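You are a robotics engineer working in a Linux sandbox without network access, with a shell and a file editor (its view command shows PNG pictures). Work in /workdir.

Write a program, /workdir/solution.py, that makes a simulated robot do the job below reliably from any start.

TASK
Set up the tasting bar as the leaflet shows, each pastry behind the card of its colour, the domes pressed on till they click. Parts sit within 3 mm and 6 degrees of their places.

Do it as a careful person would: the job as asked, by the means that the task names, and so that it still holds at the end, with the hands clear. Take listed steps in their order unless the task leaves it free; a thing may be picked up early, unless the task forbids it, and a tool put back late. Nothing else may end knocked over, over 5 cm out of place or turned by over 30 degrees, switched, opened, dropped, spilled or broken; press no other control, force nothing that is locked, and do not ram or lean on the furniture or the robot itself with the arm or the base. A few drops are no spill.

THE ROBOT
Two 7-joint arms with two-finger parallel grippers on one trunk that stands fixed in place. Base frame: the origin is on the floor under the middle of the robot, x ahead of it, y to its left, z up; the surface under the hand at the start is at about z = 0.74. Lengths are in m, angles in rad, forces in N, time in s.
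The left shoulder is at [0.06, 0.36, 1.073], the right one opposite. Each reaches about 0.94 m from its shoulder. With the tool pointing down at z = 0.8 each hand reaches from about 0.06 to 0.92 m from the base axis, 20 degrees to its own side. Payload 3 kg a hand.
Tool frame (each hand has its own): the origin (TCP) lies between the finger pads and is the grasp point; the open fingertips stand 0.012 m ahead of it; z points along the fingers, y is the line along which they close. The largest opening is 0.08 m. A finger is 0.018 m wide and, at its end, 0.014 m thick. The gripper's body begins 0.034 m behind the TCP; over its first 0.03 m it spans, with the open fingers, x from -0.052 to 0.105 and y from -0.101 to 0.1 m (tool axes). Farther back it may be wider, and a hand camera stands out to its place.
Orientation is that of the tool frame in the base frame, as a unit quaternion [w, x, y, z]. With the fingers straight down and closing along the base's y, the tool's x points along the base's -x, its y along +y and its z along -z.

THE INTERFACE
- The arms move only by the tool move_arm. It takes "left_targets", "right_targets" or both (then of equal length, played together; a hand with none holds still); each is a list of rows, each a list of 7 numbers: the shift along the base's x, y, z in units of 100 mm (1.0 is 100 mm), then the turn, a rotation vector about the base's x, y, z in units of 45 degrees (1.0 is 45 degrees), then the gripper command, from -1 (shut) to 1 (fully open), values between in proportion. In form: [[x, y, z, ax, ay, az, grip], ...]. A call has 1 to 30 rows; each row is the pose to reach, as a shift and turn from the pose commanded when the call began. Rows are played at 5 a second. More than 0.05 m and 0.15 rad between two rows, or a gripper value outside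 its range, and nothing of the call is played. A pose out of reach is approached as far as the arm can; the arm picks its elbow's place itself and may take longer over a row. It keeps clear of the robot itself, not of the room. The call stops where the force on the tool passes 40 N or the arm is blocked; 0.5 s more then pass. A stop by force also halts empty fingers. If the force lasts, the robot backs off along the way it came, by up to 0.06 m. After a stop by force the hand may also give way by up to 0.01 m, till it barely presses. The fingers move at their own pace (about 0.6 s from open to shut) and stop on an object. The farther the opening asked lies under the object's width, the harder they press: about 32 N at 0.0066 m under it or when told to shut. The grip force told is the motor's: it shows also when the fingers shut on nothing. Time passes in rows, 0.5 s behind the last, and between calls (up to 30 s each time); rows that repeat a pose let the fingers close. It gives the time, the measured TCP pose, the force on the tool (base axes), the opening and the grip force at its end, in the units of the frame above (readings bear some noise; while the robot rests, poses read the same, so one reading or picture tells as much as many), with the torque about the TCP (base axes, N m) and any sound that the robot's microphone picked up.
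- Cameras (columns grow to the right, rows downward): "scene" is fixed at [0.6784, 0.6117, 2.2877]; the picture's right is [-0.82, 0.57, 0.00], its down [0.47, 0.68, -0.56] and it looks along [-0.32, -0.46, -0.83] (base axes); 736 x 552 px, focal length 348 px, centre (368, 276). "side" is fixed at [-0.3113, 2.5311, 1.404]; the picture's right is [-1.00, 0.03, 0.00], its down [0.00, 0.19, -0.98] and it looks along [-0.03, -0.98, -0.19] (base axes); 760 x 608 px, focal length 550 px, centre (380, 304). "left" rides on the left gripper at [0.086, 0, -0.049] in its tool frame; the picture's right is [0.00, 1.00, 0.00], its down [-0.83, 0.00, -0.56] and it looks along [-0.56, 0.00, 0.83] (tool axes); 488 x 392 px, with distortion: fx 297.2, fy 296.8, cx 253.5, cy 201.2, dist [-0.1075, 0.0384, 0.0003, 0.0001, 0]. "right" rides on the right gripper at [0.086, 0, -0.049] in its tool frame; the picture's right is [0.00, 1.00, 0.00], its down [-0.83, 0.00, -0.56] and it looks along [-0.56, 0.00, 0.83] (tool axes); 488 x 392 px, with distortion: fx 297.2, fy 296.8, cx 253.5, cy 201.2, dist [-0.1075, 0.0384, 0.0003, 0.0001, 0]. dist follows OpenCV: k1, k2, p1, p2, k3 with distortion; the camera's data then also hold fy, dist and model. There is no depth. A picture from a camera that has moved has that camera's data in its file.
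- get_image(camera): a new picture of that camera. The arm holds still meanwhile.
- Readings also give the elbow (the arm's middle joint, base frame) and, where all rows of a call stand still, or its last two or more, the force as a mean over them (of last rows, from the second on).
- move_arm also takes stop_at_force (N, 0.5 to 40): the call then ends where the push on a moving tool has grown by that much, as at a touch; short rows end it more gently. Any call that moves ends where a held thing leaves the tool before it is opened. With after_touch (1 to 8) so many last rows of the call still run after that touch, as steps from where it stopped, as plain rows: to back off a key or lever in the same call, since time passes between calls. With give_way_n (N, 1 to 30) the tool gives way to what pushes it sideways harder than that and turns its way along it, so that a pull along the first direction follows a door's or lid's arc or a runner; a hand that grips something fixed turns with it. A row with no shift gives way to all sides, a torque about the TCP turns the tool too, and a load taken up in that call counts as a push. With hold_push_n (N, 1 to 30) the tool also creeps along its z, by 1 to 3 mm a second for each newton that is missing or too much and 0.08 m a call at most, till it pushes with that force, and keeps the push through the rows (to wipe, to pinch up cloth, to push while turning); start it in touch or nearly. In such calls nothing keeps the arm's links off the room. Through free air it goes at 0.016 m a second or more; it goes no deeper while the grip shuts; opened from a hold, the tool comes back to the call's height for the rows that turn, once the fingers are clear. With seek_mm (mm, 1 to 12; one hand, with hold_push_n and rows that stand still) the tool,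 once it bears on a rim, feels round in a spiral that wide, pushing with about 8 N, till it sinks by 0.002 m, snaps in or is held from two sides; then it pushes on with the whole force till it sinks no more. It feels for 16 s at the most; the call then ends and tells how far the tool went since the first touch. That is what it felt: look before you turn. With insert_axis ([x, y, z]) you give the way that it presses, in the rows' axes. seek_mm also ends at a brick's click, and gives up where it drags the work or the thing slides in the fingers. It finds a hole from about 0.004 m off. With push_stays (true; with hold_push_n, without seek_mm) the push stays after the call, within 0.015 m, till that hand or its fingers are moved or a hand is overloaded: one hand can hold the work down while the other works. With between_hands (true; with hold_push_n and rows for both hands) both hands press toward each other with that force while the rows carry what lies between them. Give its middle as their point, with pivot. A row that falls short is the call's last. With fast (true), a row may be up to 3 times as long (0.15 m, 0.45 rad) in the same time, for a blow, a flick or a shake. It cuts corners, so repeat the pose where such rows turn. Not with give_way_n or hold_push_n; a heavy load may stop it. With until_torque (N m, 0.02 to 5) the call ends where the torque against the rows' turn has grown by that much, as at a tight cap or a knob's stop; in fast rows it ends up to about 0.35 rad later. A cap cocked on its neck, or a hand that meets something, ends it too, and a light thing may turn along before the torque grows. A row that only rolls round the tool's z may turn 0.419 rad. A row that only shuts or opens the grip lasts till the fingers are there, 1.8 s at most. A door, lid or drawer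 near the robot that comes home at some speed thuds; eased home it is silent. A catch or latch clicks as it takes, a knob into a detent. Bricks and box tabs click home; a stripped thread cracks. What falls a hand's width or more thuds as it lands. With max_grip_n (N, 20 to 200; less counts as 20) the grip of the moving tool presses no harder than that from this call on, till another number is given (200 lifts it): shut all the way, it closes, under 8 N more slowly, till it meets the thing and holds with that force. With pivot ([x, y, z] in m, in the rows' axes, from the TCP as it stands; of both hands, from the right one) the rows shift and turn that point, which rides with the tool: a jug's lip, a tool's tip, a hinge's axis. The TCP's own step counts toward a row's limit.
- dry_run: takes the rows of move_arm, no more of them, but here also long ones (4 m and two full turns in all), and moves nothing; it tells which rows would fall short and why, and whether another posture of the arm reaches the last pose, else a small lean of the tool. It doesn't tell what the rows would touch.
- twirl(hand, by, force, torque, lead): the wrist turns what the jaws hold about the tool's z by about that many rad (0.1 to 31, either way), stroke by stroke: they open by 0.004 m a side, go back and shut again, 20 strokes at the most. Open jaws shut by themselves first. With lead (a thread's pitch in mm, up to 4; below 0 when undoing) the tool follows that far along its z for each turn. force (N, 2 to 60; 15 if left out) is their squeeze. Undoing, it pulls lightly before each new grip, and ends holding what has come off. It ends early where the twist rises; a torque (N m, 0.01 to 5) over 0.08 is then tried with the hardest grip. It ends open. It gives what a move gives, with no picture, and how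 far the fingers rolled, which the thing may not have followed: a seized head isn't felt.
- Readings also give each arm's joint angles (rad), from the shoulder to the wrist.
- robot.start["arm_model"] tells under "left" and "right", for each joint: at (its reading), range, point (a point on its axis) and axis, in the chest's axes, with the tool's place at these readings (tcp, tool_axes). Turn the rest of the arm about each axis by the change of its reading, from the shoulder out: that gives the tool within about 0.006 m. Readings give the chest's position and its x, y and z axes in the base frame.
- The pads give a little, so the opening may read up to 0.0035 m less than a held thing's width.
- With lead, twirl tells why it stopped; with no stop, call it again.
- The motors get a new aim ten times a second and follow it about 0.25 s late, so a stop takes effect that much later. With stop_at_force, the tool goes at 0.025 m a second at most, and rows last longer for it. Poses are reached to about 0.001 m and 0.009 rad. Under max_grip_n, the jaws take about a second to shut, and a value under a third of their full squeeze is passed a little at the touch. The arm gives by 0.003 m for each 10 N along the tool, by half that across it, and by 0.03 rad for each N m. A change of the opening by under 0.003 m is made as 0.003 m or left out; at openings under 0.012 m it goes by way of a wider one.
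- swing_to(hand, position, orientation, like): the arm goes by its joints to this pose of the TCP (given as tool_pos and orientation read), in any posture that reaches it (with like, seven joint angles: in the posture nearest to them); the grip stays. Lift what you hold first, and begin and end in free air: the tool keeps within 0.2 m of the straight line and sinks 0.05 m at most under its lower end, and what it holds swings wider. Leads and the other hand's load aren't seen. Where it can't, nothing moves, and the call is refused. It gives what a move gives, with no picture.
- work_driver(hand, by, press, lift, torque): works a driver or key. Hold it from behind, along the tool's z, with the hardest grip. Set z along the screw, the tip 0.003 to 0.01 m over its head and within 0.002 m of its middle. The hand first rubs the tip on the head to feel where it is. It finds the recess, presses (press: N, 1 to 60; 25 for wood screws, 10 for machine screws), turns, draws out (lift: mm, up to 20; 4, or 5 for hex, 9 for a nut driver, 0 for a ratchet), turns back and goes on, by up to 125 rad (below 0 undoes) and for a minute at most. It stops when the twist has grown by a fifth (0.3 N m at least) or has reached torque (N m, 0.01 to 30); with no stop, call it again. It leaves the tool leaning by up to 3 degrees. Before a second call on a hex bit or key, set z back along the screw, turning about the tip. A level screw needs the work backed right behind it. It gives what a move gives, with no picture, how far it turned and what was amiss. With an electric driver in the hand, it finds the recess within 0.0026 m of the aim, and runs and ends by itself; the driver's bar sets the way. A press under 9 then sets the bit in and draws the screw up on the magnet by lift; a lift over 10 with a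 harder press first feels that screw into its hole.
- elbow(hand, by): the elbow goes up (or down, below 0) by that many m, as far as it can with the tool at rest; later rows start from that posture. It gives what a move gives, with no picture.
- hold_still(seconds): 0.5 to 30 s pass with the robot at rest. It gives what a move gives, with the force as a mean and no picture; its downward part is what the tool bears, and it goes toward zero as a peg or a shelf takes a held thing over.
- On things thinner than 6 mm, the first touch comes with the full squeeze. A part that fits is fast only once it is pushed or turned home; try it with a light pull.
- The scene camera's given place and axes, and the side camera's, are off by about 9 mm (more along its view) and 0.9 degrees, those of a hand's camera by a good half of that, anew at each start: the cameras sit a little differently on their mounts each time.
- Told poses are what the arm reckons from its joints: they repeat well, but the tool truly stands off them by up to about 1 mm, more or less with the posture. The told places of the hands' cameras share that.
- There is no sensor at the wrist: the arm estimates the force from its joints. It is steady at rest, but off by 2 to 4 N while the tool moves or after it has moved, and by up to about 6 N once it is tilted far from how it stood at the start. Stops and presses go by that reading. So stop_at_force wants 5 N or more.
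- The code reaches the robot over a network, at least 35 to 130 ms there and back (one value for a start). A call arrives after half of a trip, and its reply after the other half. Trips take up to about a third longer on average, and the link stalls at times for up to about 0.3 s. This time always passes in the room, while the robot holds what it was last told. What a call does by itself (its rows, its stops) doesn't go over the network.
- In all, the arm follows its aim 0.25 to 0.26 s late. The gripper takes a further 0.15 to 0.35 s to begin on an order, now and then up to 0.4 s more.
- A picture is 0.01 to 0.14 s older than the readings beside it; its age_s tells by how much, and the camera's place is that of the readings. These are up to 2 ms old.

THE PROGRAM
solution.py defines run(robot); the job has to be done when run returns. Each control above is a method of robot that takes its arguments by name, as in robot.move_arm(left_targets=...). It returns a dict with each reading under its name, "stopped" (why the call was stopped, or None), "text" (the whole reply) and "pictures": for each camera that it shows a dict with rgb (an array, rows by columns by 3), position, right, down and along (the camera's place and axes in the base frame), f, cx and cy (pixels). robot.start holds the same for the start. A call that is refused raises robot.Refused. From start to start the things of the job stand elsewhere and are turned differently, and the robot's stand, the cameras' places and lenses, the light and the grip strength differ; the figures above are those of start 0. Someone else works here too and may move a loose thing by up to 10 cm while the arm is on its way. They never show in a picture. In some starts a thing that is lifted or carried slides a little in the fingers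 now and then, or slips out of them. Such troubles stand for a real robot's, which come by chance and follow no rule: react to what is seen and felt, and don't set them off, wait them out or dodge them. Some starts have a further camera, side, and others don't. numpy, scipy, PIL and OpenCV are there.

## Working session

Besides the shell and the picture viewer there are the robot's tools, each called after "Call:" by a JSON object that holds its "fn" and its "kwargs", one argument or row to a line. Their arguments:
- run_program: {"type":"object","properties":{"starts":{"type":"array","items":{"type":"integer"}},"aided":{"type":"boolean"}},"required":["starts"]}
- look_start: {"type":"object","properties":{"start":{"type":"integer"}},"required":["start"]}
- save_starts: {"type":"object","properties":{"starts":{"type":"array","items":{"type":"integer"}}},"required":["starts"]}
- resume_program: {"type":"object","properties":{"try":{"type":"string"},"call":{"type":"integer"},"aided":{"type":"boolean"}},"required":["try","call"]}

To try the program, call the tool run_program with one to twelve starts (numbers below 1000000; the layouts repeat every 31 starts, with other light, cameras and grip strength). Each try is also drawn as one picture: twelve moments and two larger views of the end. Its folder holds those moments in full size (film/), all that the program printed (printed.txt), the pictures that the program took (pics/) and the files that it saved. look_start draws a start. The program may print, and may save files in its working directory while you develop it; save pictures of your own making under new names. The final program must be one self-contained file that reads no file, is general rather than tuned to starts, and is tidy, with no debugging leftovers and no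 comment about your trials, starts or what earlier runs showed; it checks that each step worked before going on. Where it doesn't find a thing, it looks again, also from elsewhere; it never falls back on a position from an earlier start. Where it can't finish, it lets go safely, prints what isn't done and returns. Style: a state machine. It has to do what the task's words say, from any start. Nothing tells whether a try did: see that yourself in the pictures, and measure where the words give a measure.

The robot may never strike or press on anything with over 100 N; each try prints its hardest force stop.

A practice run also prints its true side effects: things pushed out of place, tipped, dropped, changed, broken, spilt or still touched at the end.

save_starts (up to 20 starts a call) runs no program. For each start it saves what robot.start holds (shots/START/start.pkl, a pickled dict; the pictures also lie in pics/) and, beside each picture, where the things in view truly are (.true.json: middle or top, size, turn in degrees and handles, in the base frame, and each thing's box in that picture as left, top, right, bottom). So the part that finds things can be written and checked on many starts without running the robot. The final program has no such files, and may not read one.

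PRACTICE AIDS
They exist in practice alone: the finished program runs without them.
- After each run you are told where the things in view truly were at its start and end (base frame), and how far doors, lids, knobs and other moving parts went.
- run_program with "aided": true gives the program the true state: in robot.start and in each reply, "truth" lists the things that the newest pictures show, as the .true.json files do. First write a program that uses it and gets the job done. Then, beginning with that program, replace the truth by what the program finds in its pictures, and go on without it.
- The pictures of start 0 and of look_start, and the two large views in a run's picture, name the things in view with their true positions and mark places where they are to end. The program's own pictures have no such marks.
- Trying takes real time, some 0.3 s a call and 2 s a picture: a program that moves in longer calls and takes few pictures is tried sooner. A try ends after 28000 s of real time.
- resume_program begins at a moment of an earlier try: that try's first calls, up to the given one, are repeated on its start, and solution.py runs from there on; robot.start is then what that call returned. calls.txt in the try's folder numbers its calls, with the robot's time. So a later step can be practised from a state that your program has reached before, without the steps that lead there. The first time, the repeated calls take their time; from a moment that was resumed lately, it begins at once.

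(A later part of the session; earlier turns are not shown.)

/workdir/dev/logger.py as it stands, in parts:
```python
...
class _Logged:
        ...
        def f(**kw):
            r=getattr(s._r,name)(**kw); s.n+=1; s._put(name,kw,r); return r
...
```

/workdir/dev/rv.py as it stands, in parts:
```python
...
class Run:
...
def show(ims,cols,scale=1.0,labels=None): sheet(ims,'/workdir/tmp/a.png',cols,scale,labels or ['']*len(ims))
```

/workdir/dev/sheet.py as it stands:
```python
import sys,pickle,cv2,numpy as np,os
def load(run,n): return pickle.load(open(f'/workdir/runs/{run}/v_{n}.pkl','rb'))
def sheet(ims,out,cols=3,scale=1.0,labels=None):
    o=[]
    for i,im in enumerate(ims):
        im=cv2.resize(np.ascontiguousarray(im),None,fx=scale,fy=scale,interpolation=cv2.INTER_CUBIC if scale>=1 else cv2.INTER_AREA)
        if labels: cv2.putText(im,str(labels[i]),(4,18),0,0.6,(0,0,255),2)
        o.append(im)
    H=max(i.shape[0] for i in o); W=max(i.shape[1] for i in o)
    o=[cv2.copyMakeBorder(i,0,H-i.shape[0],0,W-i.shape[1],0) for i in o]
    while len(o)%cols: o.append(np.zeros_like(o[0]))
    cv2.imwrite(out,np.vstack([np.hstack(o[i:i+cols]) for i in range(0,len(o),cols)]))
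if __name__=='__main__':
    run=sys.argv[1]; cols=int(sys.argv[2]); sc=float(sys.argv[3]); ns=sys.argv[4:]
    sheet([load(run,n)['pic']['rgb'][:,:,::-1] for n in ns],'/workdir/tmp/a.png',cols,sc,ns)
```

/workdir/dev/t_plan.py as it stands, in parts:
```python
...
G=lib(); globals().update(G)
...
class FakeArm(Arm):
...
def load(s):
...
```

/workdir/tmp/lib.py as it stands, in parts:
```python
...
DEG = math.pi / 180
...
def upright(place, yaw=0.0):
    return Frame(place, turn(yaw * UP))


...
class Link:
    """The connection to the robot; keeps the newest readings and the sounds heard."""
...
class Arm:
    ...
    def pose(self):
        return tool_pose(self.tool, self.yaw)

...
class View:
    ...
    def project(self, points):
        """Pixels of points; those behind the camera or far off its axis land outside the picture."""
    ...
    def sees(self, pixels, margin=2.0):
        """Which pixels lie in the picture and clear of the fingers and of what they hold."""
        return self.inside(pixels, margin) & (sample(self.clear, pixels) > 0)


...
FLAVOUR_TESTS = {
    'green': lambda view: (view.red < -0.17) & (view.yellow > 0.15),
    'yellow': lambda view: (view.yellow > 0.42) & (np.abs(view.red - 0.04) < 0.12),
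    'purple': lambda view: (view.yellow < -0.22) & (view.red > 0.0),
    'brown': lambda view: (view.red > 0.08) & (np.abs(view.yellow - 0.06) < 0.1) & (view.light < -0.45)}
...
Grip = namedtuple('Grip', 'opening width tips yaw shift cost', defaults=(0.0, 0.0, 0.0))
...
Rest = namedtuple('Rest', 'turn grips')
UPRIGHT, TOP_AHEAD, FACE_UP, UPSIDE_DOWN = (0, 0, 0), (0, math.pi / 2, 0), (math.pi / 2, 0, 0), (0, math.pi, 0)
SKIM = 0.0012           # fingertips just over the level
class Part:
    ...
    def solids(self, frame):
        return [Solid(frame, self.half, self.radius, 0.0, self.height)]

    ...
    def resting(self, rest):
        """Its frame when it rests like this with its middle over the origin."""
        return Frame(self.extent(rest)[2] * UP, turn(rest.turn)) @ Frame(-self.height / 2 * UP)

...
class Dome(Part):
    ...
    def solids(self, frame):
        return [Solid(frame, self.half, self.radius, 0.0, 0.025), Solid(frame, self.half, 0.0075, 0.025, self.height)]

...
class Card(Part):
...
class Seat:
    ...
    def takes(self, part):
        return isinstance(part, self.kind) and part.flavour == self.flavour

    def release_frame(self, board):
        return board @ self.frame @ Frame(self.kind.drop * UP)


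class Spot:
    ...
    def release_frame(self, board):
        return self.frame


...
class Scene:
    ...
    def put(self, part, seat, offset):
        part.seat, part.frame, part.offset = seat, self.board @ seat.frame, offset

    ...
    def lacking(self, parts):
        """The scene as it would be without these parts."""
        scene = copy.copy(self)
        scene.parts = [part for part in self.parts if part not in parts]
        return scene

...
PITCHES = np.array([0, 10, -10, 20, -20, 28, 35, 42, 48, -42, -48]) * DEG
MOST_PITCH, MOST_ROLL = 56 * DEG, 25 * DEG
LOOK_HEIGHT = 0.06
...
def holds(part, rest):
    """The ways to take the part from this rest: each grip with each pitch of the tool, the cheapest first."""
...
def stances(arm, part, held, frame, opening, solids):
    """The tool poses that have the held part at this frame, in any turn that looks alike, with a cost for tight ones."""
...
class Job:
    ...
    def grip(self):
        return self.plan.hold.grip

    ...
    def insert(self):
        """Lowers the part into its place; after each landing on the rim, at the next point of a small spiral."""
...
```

```bash
cd /workdir
cat > tmp/fl.py <<'EOF'
import sys; sys.path.insert(0,'/workdir/dev')
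from rv import *
for run in sys.argv[1:]:
    R=Run(run); n0=int([l for l in open(R.d+'/printed.txt') if l.startswith('dropped')][0].split()[1])
    seen={}
    for n in R.L:
        if n>n0:
            for t in R.L[n][2].get('truth',[]):
                seen[(t['name'],tuple(np.round(np.array(t['centre'])/0.004)))]=t
    first={(t['name'],tuple(np.round(np.array(t['centre'])/0.004))) for n in R.L if n<40 for t in R.L[n][2].get('truth',[])}
    print(run,n0)
    for k,t in sorted(seen.items()):
        if k not in first: print('  ',t['name'][:14],t['centre'],'yaw',t['yaw'],'tilt',t['tilt'])
EOF
python3 tmp/fl.py 027_start0 027_start6 027_start19 027_start4
```

```text
027_start0 246
   brown bakpia p [0.616, -0.048, 0.782] yaw -71.0 tilt 180
   brown flavour  [0.688, -0.184, 0.741] yaw -6.0 tilt 90
   dome lid [0.486, -0.317, 0.759] yaw 164.0 tilt 0
   purple flavour [0.609, 0.043, 0.788] yaw -90.0 tilt 0
   sample cup [0.469, 0.394, 0.75] yaw 81.0 tilt 0
   sample cup [0.634, 0.165, 0.78] yaw -9.0 tilt 0
   sign rod [0.691, 0.203, 0.778] yaw 22.0 tilt 90
   sign rod [0.827, 0.17, 0.748] yaw -104.0 tilt 90
   tasting sign [0.534, 0.16, 0.762] yaw -86.0 tilt 0
   toothpick pot [0.571, -0.347, 0.772] yaw 135.0 tilt 0
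   yellow bakpia  [0.712, 0.385, 0.752] yaw 85.0 tilt 0
   yellow flavour [0.727, -0.213, 0.743] yaw -93.0 tilt 85
027_start6 252
   brown bakpia p [0.569, -0.083, 0.782] yaw 86.0 tilt 0
   brown flavour  [0.629, -0.177, 0.771] yaw -91.0 tilt 90
   dome lid [0.563, -0.286, 0.759] yaw 10.0 tilt 0
   dome lid [0.685, -0.301, 0.758] yaw -123.0 tilt 134
   green flavour  [0.711, -0.213, 0.751] yaw -90.0 tilt 123
   purple flavour [0.714, -0.139, 0.767] yaw -91.0 tilt 76
   sample cup [0.397, 0.028, 0.75] yaw 58.0 tilt 0
   sample cup [0.618, 0.137, 0.78] yaw 134.0 tilt 0
   sign rod [0.718, -0.126, 0.748] yaw 180.0 tilt 90
   sign rod [0.727, 0.033, 0.805] yaw 91.0 tilt 0
   tasting sign [0.612, -0.068, 0.792] yaw -107.0 tilt 0
   toothpick pot [0.435, -0.374, 0.772] yaw 67.0 tilt 0
   yellow bakpia  [0.83, 0.277, 0.756] yaw 76.0 tilt 0
027_start19 259
   brown bakpia p [0.704, 0.333, 0.756] yaw 71.0 tilt 19
   dome lid [0.589, 0.096, 0.808] yaw 13.0 tilt 0
   dome lid [0.641, -0.331, 0.759] yaw 44.0 tilt 0
   green bakpia p [0.71, 0.402, 0.756] yaw -82.0 tilt 160
   green flavour  [0.698, 0.147, 0.741] yaw -91.0 tilt 90
   purple flavour [0.74, 0.048, 0.741] yaw -87.0 tilt 90
   sample cup [0.393, 0.255, 0.75] yaw -147.0 tilt 0
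   sample cup [0.617, 0.347, 0.78] yaw 95.0 tilt 0
   sign rod [0.667, 0.27, 0.835] yaw 103.0 tilt 0
   sign rod [0.729, 0.209, 0.829] yaw 104.0 tilt 0
   tasting sign [0.575, 0.169, 0.779] yaw -86.0 tilt 90
   toothpick pot [0.47, -0.037, 0.772] yaw 46.0 tilt 0
   yellow flavour [0.696, -0.207, 0.741] yaw -90.0 tilt 90
027_start4 269
   brown bakpia p [0.616, 0.143, 0.778] yaw 100.0 tilt 19
   dome lid [0.492, -0.256, 0.759] yaw 7.0 tilt 0
   dome lid [0.583, -0.205, 0.759] yaw -155.0 tilt 0
   green flavour  [0.744, -0.156, 0.741] yaw -90.0 tilt 90
   purple flavour [0.717, 0.034, 0.741] yaw 85.0 tilt 90
   sample cup [0.603, 0.096, 0.786] yaw -134.0 tilt 17
   sample cup [0.65, 0.233, 0.78] yaw -146.0 tilt 0
   sign rod [0.667, 0.061, 0.778] yaw 95.0 tilt 90
   sign rod [0.684, 0.089, 0.778] yaw 81.0 tilt 90
   tasting sign [0.517, -0.023, 0.762] yaw -89.0 tilt 0
   toothpick pot [0.562, 0.081, 0.802] yaw -90.0 tilt 0
   yellow bakpia  [0.697, 0.279, 0.76] yaw -92.0 tilt 90
   yellow flavour [0.704, -0.218, 0.741] yaw -55.0 tilt 90
```

```bash
cd /workdir; for r in runs/02[2-6]_*; do [ -f $r/trace.txt ] && echo "$(basename $r): $(grep -c ' grasp >' $r/trace.txt) grasps;" $(grep 'slipped' $r/trace.txt | awk '{print $3":"$6}' | tr '\n' ' '); done; cat tmp/fall.py | head -30
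```

```text
022_start0: 21 grasps; grasp:green_pastry
022_start1: 50 grasps; carry:cup carry:cup aim:dome carry:yellow_card grasp:rod
022_start6: 23 grasps; carry:yellow_card
023_start1: 22 grasps; carry:sign
023_start19: 23 grasps; carry:cup grasp:purple_pastry grasp:brown_pastry carry:rod
023_start23: 19 grasps;
023_start25: 24 grasps;
023_start28: 18 grasps; grasp:rod
023_start4: 24 grasps; grasp:green_pastry
023_start5: 19 grasps;
023_start6: 23 grasps; carry:cup carry:cup aim:cup
024_start4: 0 grasps;
025_start1: 23 grasps; grasp:brown_pastry
025_start23: 22 grasps; carry:sign
025_start25: 24 grasps; grasp:cup
025_start26: 22 grasps; aim:brown_pastry
025_start4: 25 grasps; grasp:green_pastry
025_start5: 21 grasps;
026_start1: 23 grasps; grasp:cup
026_start23: 25 grasps; insert:dome grasp:brown_card
026_start4: 21 grasps;
026_start5: 22 grasps; grasp:green_pastry
import sys; sys.path.insert(0,'/workdir/dev')
from rv import *
TN={'cup':'cup','pastry':'bak','card':'flav','rod':'rod','sign':'tasting sign','toothpick pot':'pot','dome':'dome'}
P=Scene().parts
for run in sys.argv[1:]:
    R=Run(run); tr=open(R.d+'/trace.txt').read().split('\n')
    for i,x in enumerate(R.S):
        if '!!slipped' not in tr[i]: continue
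        p=P[x['part']]; j=i
        while R.S[j]['state']!='approach': j-=1
        f=R.S[j]['parts'][x['part']][0]; B=Frame(*x['board'])
        n=next((n for n in range(R.S[j]['n1'],x['n1']+1) if 'left the tool' in str(R.L[n][2].get('stopped')) or 'held' in str(R.L[n][2].get('stopped'))),None)
        if n is None: print(run[2]+run[9:],x['n0'],p,'no stop'); continue
        h='left' if 'left_targets' in R.L[n][1] else 'right'; r=R.L[n][2]; tp=np.array(r[h+'_tool_pos']); m=min(n+3,max(R.L))
        T=[t for t in R.truth(m,TN[p.name]) if (p.flavour or '') in t['name']]; t=T and min(T,key=lambda t:apart(t['centre'],tp))
        print(run[2]+run[9:],n,p,'from',np.round(B.local(f[0])[:2]*1e3),'tool',np.round(B.local(tp)*1e3),r['stopped'][11:18],'of',len(R.L[n][1][h+'_targets']),r.get('heard') or '','->',t and (np.round(B.local(t['centre'])*1e3),t['tilt']))
```

View /workdir/runs/027_start4/film.png

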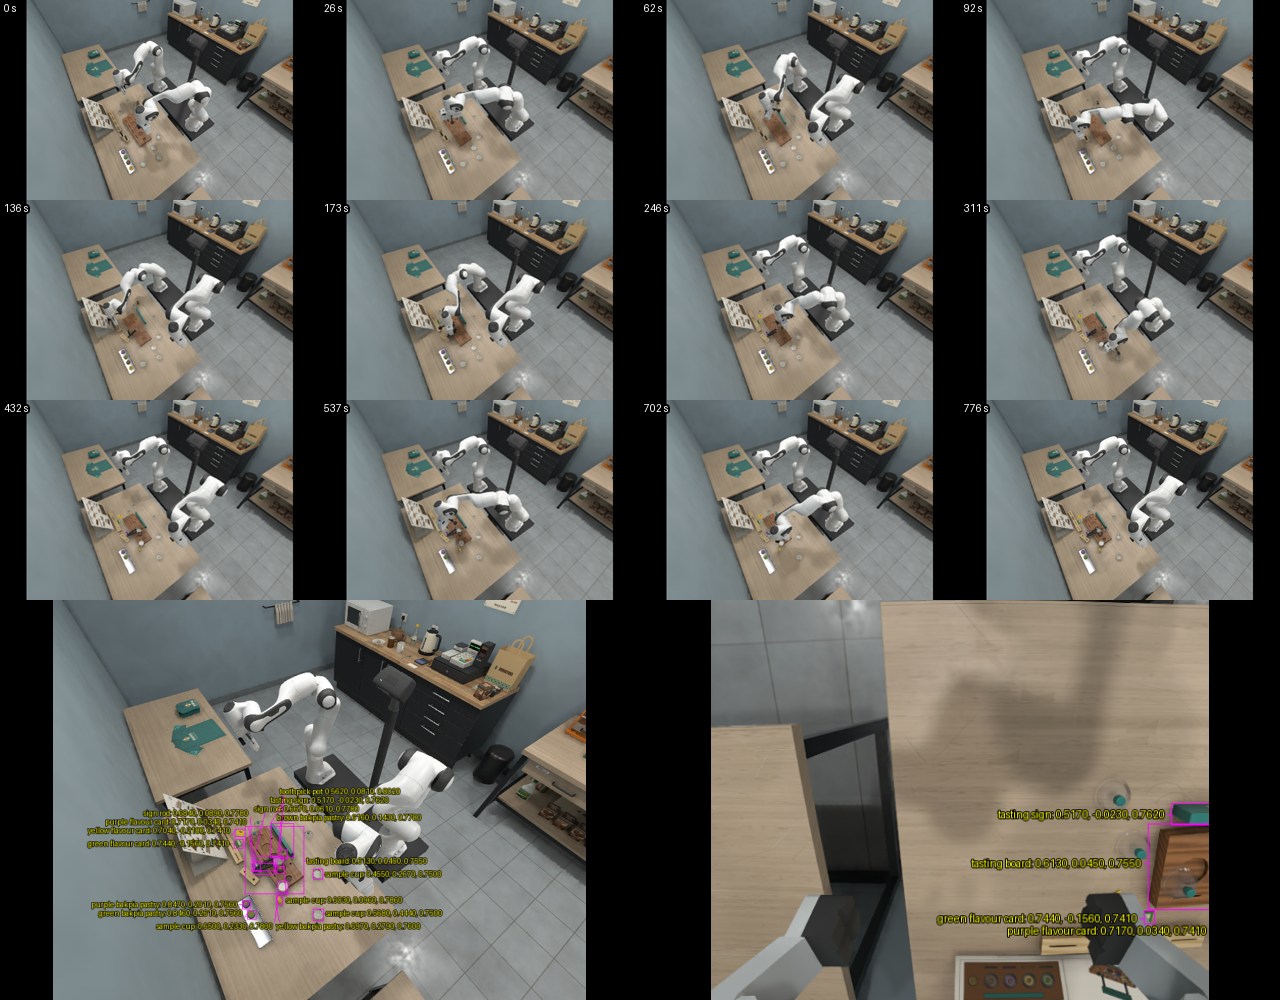

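```bash
cd /workdir; cat dev/runs.py | head -60; cat > dev/drops.py <<'EOF'
"drop data: D=Drops(run): D.R, D.views {n:View}, D.cases [(part name, flavour, truth)], D.close(place)"
import sys; sys.path.insert(0,'/workdir/dev')
from rv import *
TN={'cup':'cup','pastry':'bak','card':'flav','rod':'rod','sign':'tasting sign','toothpick pot':'pot','dome':'dome'}
class Drops:
    def __init__(s,run):
        s.R=R=Run(run); s.n0=n0=int([l for l in open(R.d+'/printed.txt') if l.startswith('dropped')][0].split()[1])
        key=lambda t:(t['name'],tuple(np.round(np.array(t['centre'])/0.004)))
        s.seen={key(t):t for n in R.L if n>n0 for t in R.L[n][2].get('truth',[])}
        first={key(t) for n in R.L if n<40 for t in R.L[n][2].get('truth',[])}
        s.cases=[t for k,t in sorted(s.seen.items()) if k not in first]
        s.ns=[n for n in R.file if n>n0]; s.nsurvey=R.S[-2]['n1'] if R.S[-1]['state']=='finish' else R.S[-1]['n1']; s._v={}
    def view(s,n):
        if n not in s._v: s._v[n]=s.R.view(n)
        return s._v[n]
    def close(s,place,k=3):
        ns=[n for n in s.ns if n>s.nsurvey]
        ns=[n for n in ns if s.view(n).sees(s.view(n).project(np.array([place])))[0]]
        return sorted(ns,key=lambda n:np.linalg.norm(s.view(n).place-place))[:k]
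EOF
cat > tmp/crop.py <<'EOF'
from drops import *
ims=[];lab=[]
for run in ['027_start0','027_start6','027_start19','027_start4']:
    D=Drops(run)
    for t in D.cases:
        if t['tilt']>3:
            for n in D.close(t['centre'],2):
                v=D.view(n); c=v.project(np.array(t['centre'])); r=90 if 'rod' in t['name'] or 'sign' in t['name'] else 50
                im=cv2.getRectSubPix(cv2.imread(D.R.file[n]),(2*r,2*r),tuple(map(float,c)))
                ims.append(cv2.resize(im,(170,170),interpolation=cv2.INTER_CUBIC)); lab.append('%s %s %d'%(run[9:],t['name'][:9],t['tilt']))
show(ims,8,1.0,lab)
EOF
PYTHONPATH=dev python3 tmp/crop.py
```

```text
import pickle,cv2,numpy as np,glob,os,sys,json
sys.path.insert(0,'/workdir/dev')
from sheet import sheet
def lib():
    g={}
    exec(compile(''.join(open(f).read() for f in sorted(glob.glob('/workdir/dev/src/*.py'))),'/workdir/tmp/lib.py','exec'),g)
    open('/workdir/tmp/lib.py','w').write(''.join(open(f).read() for f in sorted(glob.glob('/workdir/dev/src/*.py'))))
    return g
def log(run,rgb=True):
    d=run if '/' in run else f'/workdir/runs/{run}'; o=[]
    fs=iter(sorted([f for f in glob.glob(d+'/pics/*.png') if not os.path.basename(f).startswith('000')],key=lambda f:int(os.path.basename(f).split('_')[0])))
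    with open(d+'/log.pkl','rb') as f:
        while True:
            try: n,name,kw,r=pickle.load(f)
            except EOFError: break
            if rgb:
                for c,p in r['pictures'].items():
                    fn=f'{d}/pics/000_{c}.png' if name=='start' else (next(fs) if name=='get_image' else '')
                    if os.path.exists(fn): p['rgb']=cv2.imread(fn)[:,:,::-1].copy(); p['file']=os.path.basename(fn)
            o.append((n,name,kw,r))
    return o
def pics(run):
    "list of (n, hand, picture, readings)"
    o=[];rd=None
    for n,name,kw,r in log(run):
        if 'left_tool_pos' in r: rd=r
        if name=='get_image': o.append((n,kw['camera'],r['pictures'][kw['camera']],rd))
    return o
def truth(start):
    th={}
    for f in glob.glob(f'/workdir/shots/{start%31}/pics/*.true.json'):
        for t in json.load(open(f))['things']: th[(t['name'],tuple(t['centre']))]=t
    return list(th.values())
if __name__=='__main__':
    run=sys.argv[1]; cols=int(sys.argv[2]); sc=float(sys.argv[3]); ns=[int(a) for a in sys.argv[4:]]
    fs=sorted(glob.glob(f'/workdir/runs/{run}/pics/*.png'),key=lambda f:int(os.path.basename(f).split('_')[0]))
    num=lambda f:int(os.path.basename(f).split('_')[0])
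    if len(ns)==2 and ns[1]<0: fs=[f for f in fs if ns[0]<=num(f)<=-ns[1]]
    else: fs=[f for f in fs if (num(f) in ns if ns else num(f)>0)]
    sheet([cv2.imread(f) for f in fs],'/workdir/tmp/a.png',cols,sc,[os.path.basename(f)[:-4] for f in fs])
def survey(G,run,n=None):
    L=log(run); st=L[0][3]; cams={}; views={'left':[],'right':[]}
    for h in views:
        w,x,y,z=st[h+'_orientation']; cams[h]=G['Camera'](st['pictures'][h],G['Frame'](st[h+'_tool_pos'],G['Rotation'].from_quat([x,y,z,w]).as_matrix()))
    for k,h,p,rd in pics(run)[:n]: views[h].append(G['View'](p,cams[h],rd[h+'_grip_width']))
    return cams,views
SURV=lambda: sorted(glob.glob('/workdir/runs/00[67]_start*'),key=lambda r:int(r.split('start')[1]))

def calibrated(G,run,n=12):
    cams,views=survey(G,run,n)
    for h in views:
        cams[h].correction[:3]=G['find_pads'](views[h])
        for v in views[h]: v.update()
    b=G['spot_board'](views['left']+views['right']); fits={h:G['calibrate'](views[h],b) for h in views}
    return cams,views,fits
def bgr(v,gain=150): return np.clip(v.colour[:,:,::-1]*gain,0,255).astype(np.uint8).copy()
def draw(v,outline,frame,scale=2,crop=None,col=(0,0,255)):
    im=bgr(v); im=cv2.resize(im,None,fx=scale,fy=scale,interpolation=cv2.INTER_CUBIC); px=(v.project(frame(outline[:,:3]))+0.5)*scale-0.5
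    for q in px: cv2.circle(im,tuple(np.clip(q,-9999,9999).round().astype(int).tolist()),1,col,-1)
    if crop:Traceback (most recent call last):
  File "/workdir/tmp/crop.py", line 1, in <module>
    from drops import *
  File "/workdir/dev/drops.py", line 3, in <module>
    from rv import *
  File "/workdir/dev/rv.py", line 3, in <module>
    from runs import *
  File "/workdir/dev/runs.py", line 1, in <module>
    import pickle,cv2,numpy as np,glob,os,sys,json
ModuleNotFoundError: No module named 'cv2'
```

View /workdir/tmp/a.png

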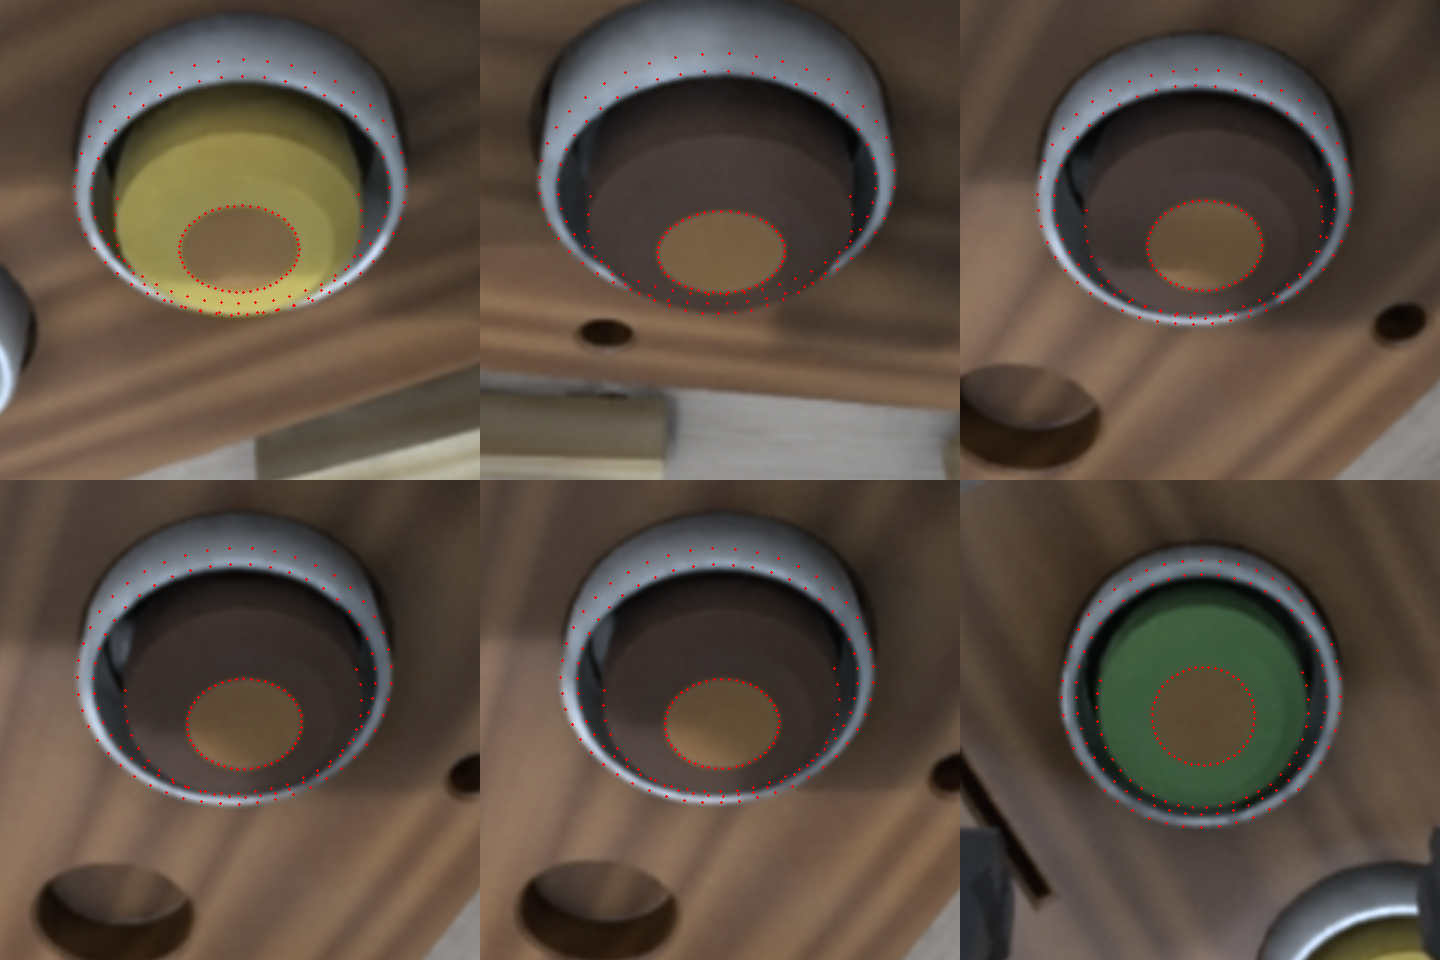

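```bash
cd /workdir; sed -i '1i import sys; sys.path.insert(0,"/workdir/dev")' tmp/crop.py; python3 tmp/crop.py
```

```text
(no output)
```

View /workdir/tmp/a.png

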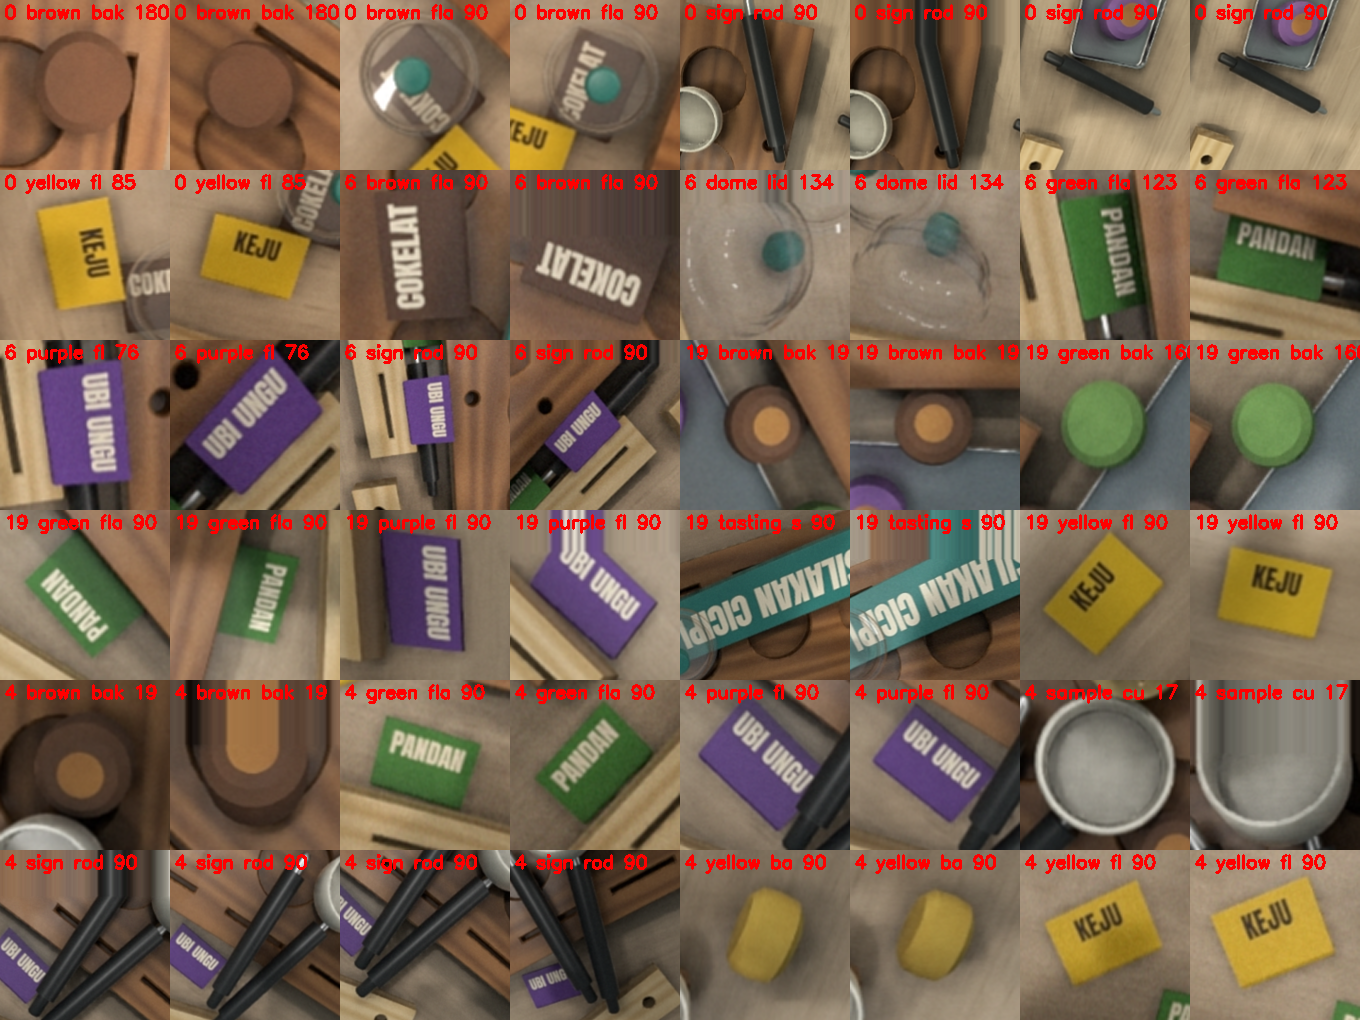

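```bash
cd /workdir; cat dev/t_plan.py; cat tmp/sub.py
```

```text
import sys,time; sys.path.insert(0,'/workdir/dev')
from runs import *
G=lib(); globals().update(G)
scenes=pickle.load(open('/workdir/tmp/scenes.pkl','rb'))
TN={'cup':'cup','pastry':'bak','card':'flav','toothpick pot':'pot','rod':'rod','sign':'tasting sign','dome':'dome'}
class FakeArm(Arm):
    pose=None
def load(s):
    sc=Scene()
    if s in scenes:
        d=scenes[s]; sc.board=upright(*d['board']); sc.leaflet=upright(*d['leaflet'])
        for p,f in zip(sc.parts,d['parts']): p.frame=upright(*f)
    else:
        T=truth(s); B=[t for t in T if 'board' in t['name']][0]; sc.board=upright((*B['centre'][:2],.74),B['yaw']*DEG)
        for p in sc.parts:
            t=[t for t in T if TN[p.name] in t['name'] and (p.flavour or '') in t['name']]
            if t: T.remove(t[0]); p.frame=like(upright((*t[0]['centre'][:2],.74+p.stands_at),t[0]['yaw']*DEG),FACING_ROBOT)
        c=np.array([p.frame.origin for p in sc.parts if isinstance(p,Card) and p.frame]); sc.leaflet=upright((c[:,0].max()+.05,c[:,1].mean(),.74),-90*DEG)
    sc.trodden=[p.frame.origin for p in sc.parts if p.frame]
    sc.note_holders(); return sc
if __name__=='__main__':
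  for s in map(int,sys.argv[1:]) if sys.argv[1:] else range(31):
    sc=load(s); t0=time.time()
    class R: start=pickle.load(open(f'/workdir/shots/{s}/start.pkl','rb'))
    link=Link(R); arms=[FakeArm(link,'left'),FakeArm(link,'right')]
    for a in arms: a.pose=a.park
    o=[]; seats=sc.seats; relays=0
    for kind,group in itertools.groupby(seats,key=lambda s:s.kind):
        group=list(group); line=kind.name[:2]+':'
        while group:
            loose=[p for p in sc.parts if p.frame and not p.seat]
            jobs=[(p,se) for se in group for p in loose if se.takes(p)]
            if not jobs: break
            pl=best_plan(sc,arms,jobs,[])
            if not pl and relays<5: pl=clearing_plan(sc,arms,jobs,[p for p in loose if not isinstance(p,Card)],[]); relays+=1
            if not pl: line+=' FAIL(%s)'%(','.join({str(j[0])[:3] for j in jobs})); break
            line+=' %s%s'%(pl.arm.name[0],'%d'%round(pl.pick[4]/DEG) if abs(pl.pick[4])>.01 else '')+('[%.0f]'%pl.cost if pl.cost>12 else '')
            if isinstance(pl.seat,Spot): pl.part.frame=pl.seat.frame; line+='<%s %.2f %.2f>'%(pl.part.name[:3],*pl.seat.frame.origin[:2])
            else: sc.put(pl.part,pl.seat,np.zeros(3)); group.remove(pl.seat)
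            for a in arms: a.pose=raised(pl.place,.06) if a is pl.arm else a.park
        if '<' in line or 'FAIL' in line or '[' in line: o.append(line)
    print(s,'|'.join(o),'%.0fs'%(time.time()-t0),flush=True)
def sub(f,a,b,n=1):
    import glob
    p=glob.glob('/workdir/dev/src/'+f+'*')[0]; s=open(p).read(); assert s.count(a)>=1,(f,a); assert n==0 or s.count(a)==n,(f,a,s.count(a)); open(p,'w').write(s.replace(a,b))
```

```bash
cd /workdir; cp -r dev/src dev/src_v4; cat > tmp/cardfeas.py <<'EOF'
import sys; sys.path.insert(0,'/workdir/dev')
import t_plan; from t_plan import *
G['PITCHES']=np.array([48,45,42,-26,-30,-34])*DEG; G['MOST_PITCH']=66*DEG
rest=Rest(FACE_UP,[Grip(.064,.05,SKIM,-90*DEG,-.016),Grip(.064,.05,SKIM,90*DEG,.014)])
Card.rests=Card.rests+[rest]
for s in map(int,sys.argv[1:]):
    sc=load(s)
    class R: start=pickle.load(open(f'/workdir/shots/{s}/start.pkl','rb'))
    link=Link(R); arms=[FakeArm(link,'left'),FakeArm(link,'right')]
    for a in arms: a.pose=a.park
    for se in sc.seats[:12]:
        p=next(p for p in sc.parts if se.takes(p) and not p.seat); sc.put(p,se,np.zeros(3))
    o=[]
    for se in sc.seats[12:16]:
        p=next(p for p in sc.parts if se.takes(p)); sc2=sc.lacking([q for q in sc.parts if isinstance(q,(Sign,Pot))]); r=set()
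        for h in holds(p,rest):
            for a in arms:
                st=stances(a,p,h.frame,se.release_frame(sc.board),.059,sc2.solids(but=p))
                if st: r.add('%s%d'%(a.name[0],round(min(st,key=lambda s:s.cost).pose[4]/DEG)))
        o.append(','.join(sorted(r)) or '-')
    print(s,np.round(sc.board.origin[:2],2),'%d'%(sc.board.yaw/DEG),' | '.join(o))
p=Card('green')
for h in holds(p,rest):
    st=stances(arms[0],p,h.frame,upright((.6,.3,.74),np.pi)@p.resting(rest),.064,[])+stances(arms[0],p,h.frame,upright((.6,.3,.74),np.pi/2)@p.resting(rest),.064,[])
    if st: print('pick ok',round(h.grip.yaw/DEG),round(st[0].pose[4]/DEG))
EOF
python3 tmp/cardfeas.py 0 1 2 3 4 5 6 7 8 9 10 11 12 13
```

```text
0 [0.65 0.05] -89 r-42,r-45,r-48 | - | - | -
1 [0.62 0.05] -89 r-42,r-45,r-48 | - | - | -
2 [ 0.62 -0.02] -89 - | - | - | -
3 [0.61 0.02] -87 r-42 | - | - | -
4 [0.61 0.05] 93 - | - | - | -
5 [0.62 0.05] -92 r-42,r-45,r-48 | r-42 | - | -
6 [ 0.63 -0.04] -91 - | - | - | -
7 [0.63 0.05] -88 r-42,r-45,r-48 | - | - | -
8 [ 0.65 -0.11] -89 - | - | - | l-42,l-45,l-48
9 [ 0.63 -0.1 ] -88 - | - | - | l-42,l-45,l-48
10 [ 0.57 -0.01] -96 r-42,r-45,r-48 | - | - | -
11 [ 0.62 -0.01] -92 r-42 | - | - | -
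12 [0.67 0.07] -93 r-42,r-45,r-48,r56 | r-42,r-45,r-48 | - | -
13 [ 0.65 -0.16] -89 - | - | l-42,l-45,l-48 | l-42,l-45,l-48,l56
pick ok -90 -26
pick ok 90 -26
pick ok -90 -30
pick ok 90 -30
pick ok -90 42
pick ok 90 42
pick ok -90 45
pick ok 90 45
pick ok -90 48
pick ok 90 48
```

```bash
cd /workdir
cat > tmp/masks.py <<'EOF'
import sys; sys.path.insert(0,"/workdir/dev")
from drops import *
ims=[];lab=[]
tests={'bak':lambda t:FLAVOUR_TESTS[t['name'].split()[0]],'flav':lambda t:FLAVOUR_TESTS[t['name'].split()[0]],'rod':lambda t:is_black,'tasting sign':lambda t:is_teal,'cup':lambda t:is_white,'dome':lambda t:is_teal}
for run in ['027_start0','027_start6','027_start19','027_start4']:
    D=Drops(run)
    for t in D.cases:
        if t['tilt']>3 or 'brown' in t['name']:
            test=next(f(t) for k,f in tests.items() if k in t['name'])
            for n in D.close(t['centre'],3)[1:3] if 'brown' in t['name'] or 'rod' in t['name'] else D.close(t['centre'],3)[1:2]:
                v=D.view(n); c=v.project(np.array(t['centre'])); r=110 if 'rod' in t['name'] or 'sign' in t['name'] else 60
                im=bgr(v); m=test(v); im[m]=im[m]//2+np.array([0,0,127],np.uint8)
                if 'brown' in t['name'] or 'rod' in t['name']:
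                    q=np.clip(c.round().astype(int)+((0,0) if 'fla' in t['name'] or 'rod' in t['name'] else (14,0)),3,385); s=np.s_[q[1]-2:q[1]+3,q[0]-2:q[0]+3]
                    print(run[9:],t['name'][:9],'%.2f %.2f %.2f'%(np.median(v.red[s]),np.median(v.yellow[s]),np.median(v.light[s])))
                im=cv2.getRectSubPix(im,(2*r,2*r),tuple(map(float,c)))
                ims.append(cv2.resize(im,(170,170),interpolation=cv2.INTER_CUBIC)); lab.append('%s %s %d'%(run[9:],t['name'][:9],t['tilt']))
show(ims,8,1.0,lab)
EOF
python3 tmp/masks.py
```

```text
0 brown bak 0.22 0.09 -0.35
0 brown bak 0.21 0.09 -0.51
0 brown fla -0.57 -0.12 -0.21
0 brown fla -0.07 -0.08 -0.32
0 sign rod -0.14 -0.16 -1.05
0 sign rod -0.12 -0.17 -0.70
0 sign rod -0.18 -0.17 -1.15
0 sign rod -0.15 -0.15 -1.19
6 brown bak 0.21 0.12 -0.66
6 brown bak 0.21 0.26 -0.28
6 brown fla 0.08 -0.06 -0.44
6 brown fla 0.03 -0.05 -0.39
6 sign rod 0.27 -0.83 -0.53
6 sign rod 0.07 -0.45 -0.00
19 brown bak 0.18 0.05 -0.63
19 brown bak 0.21 0.22 -0.22
4 brown bak 0.18 0.05 -0.53
4 brown bak 0.18 0.05 -0.53
4 sign rod -0.13 -0.17 -0.63
4 sign rod -0.15 -0.17 -0.90
4 sign rod -0.19 -0.19 -1.25
4 sign rod -0.15 -0.17 -0.81
```

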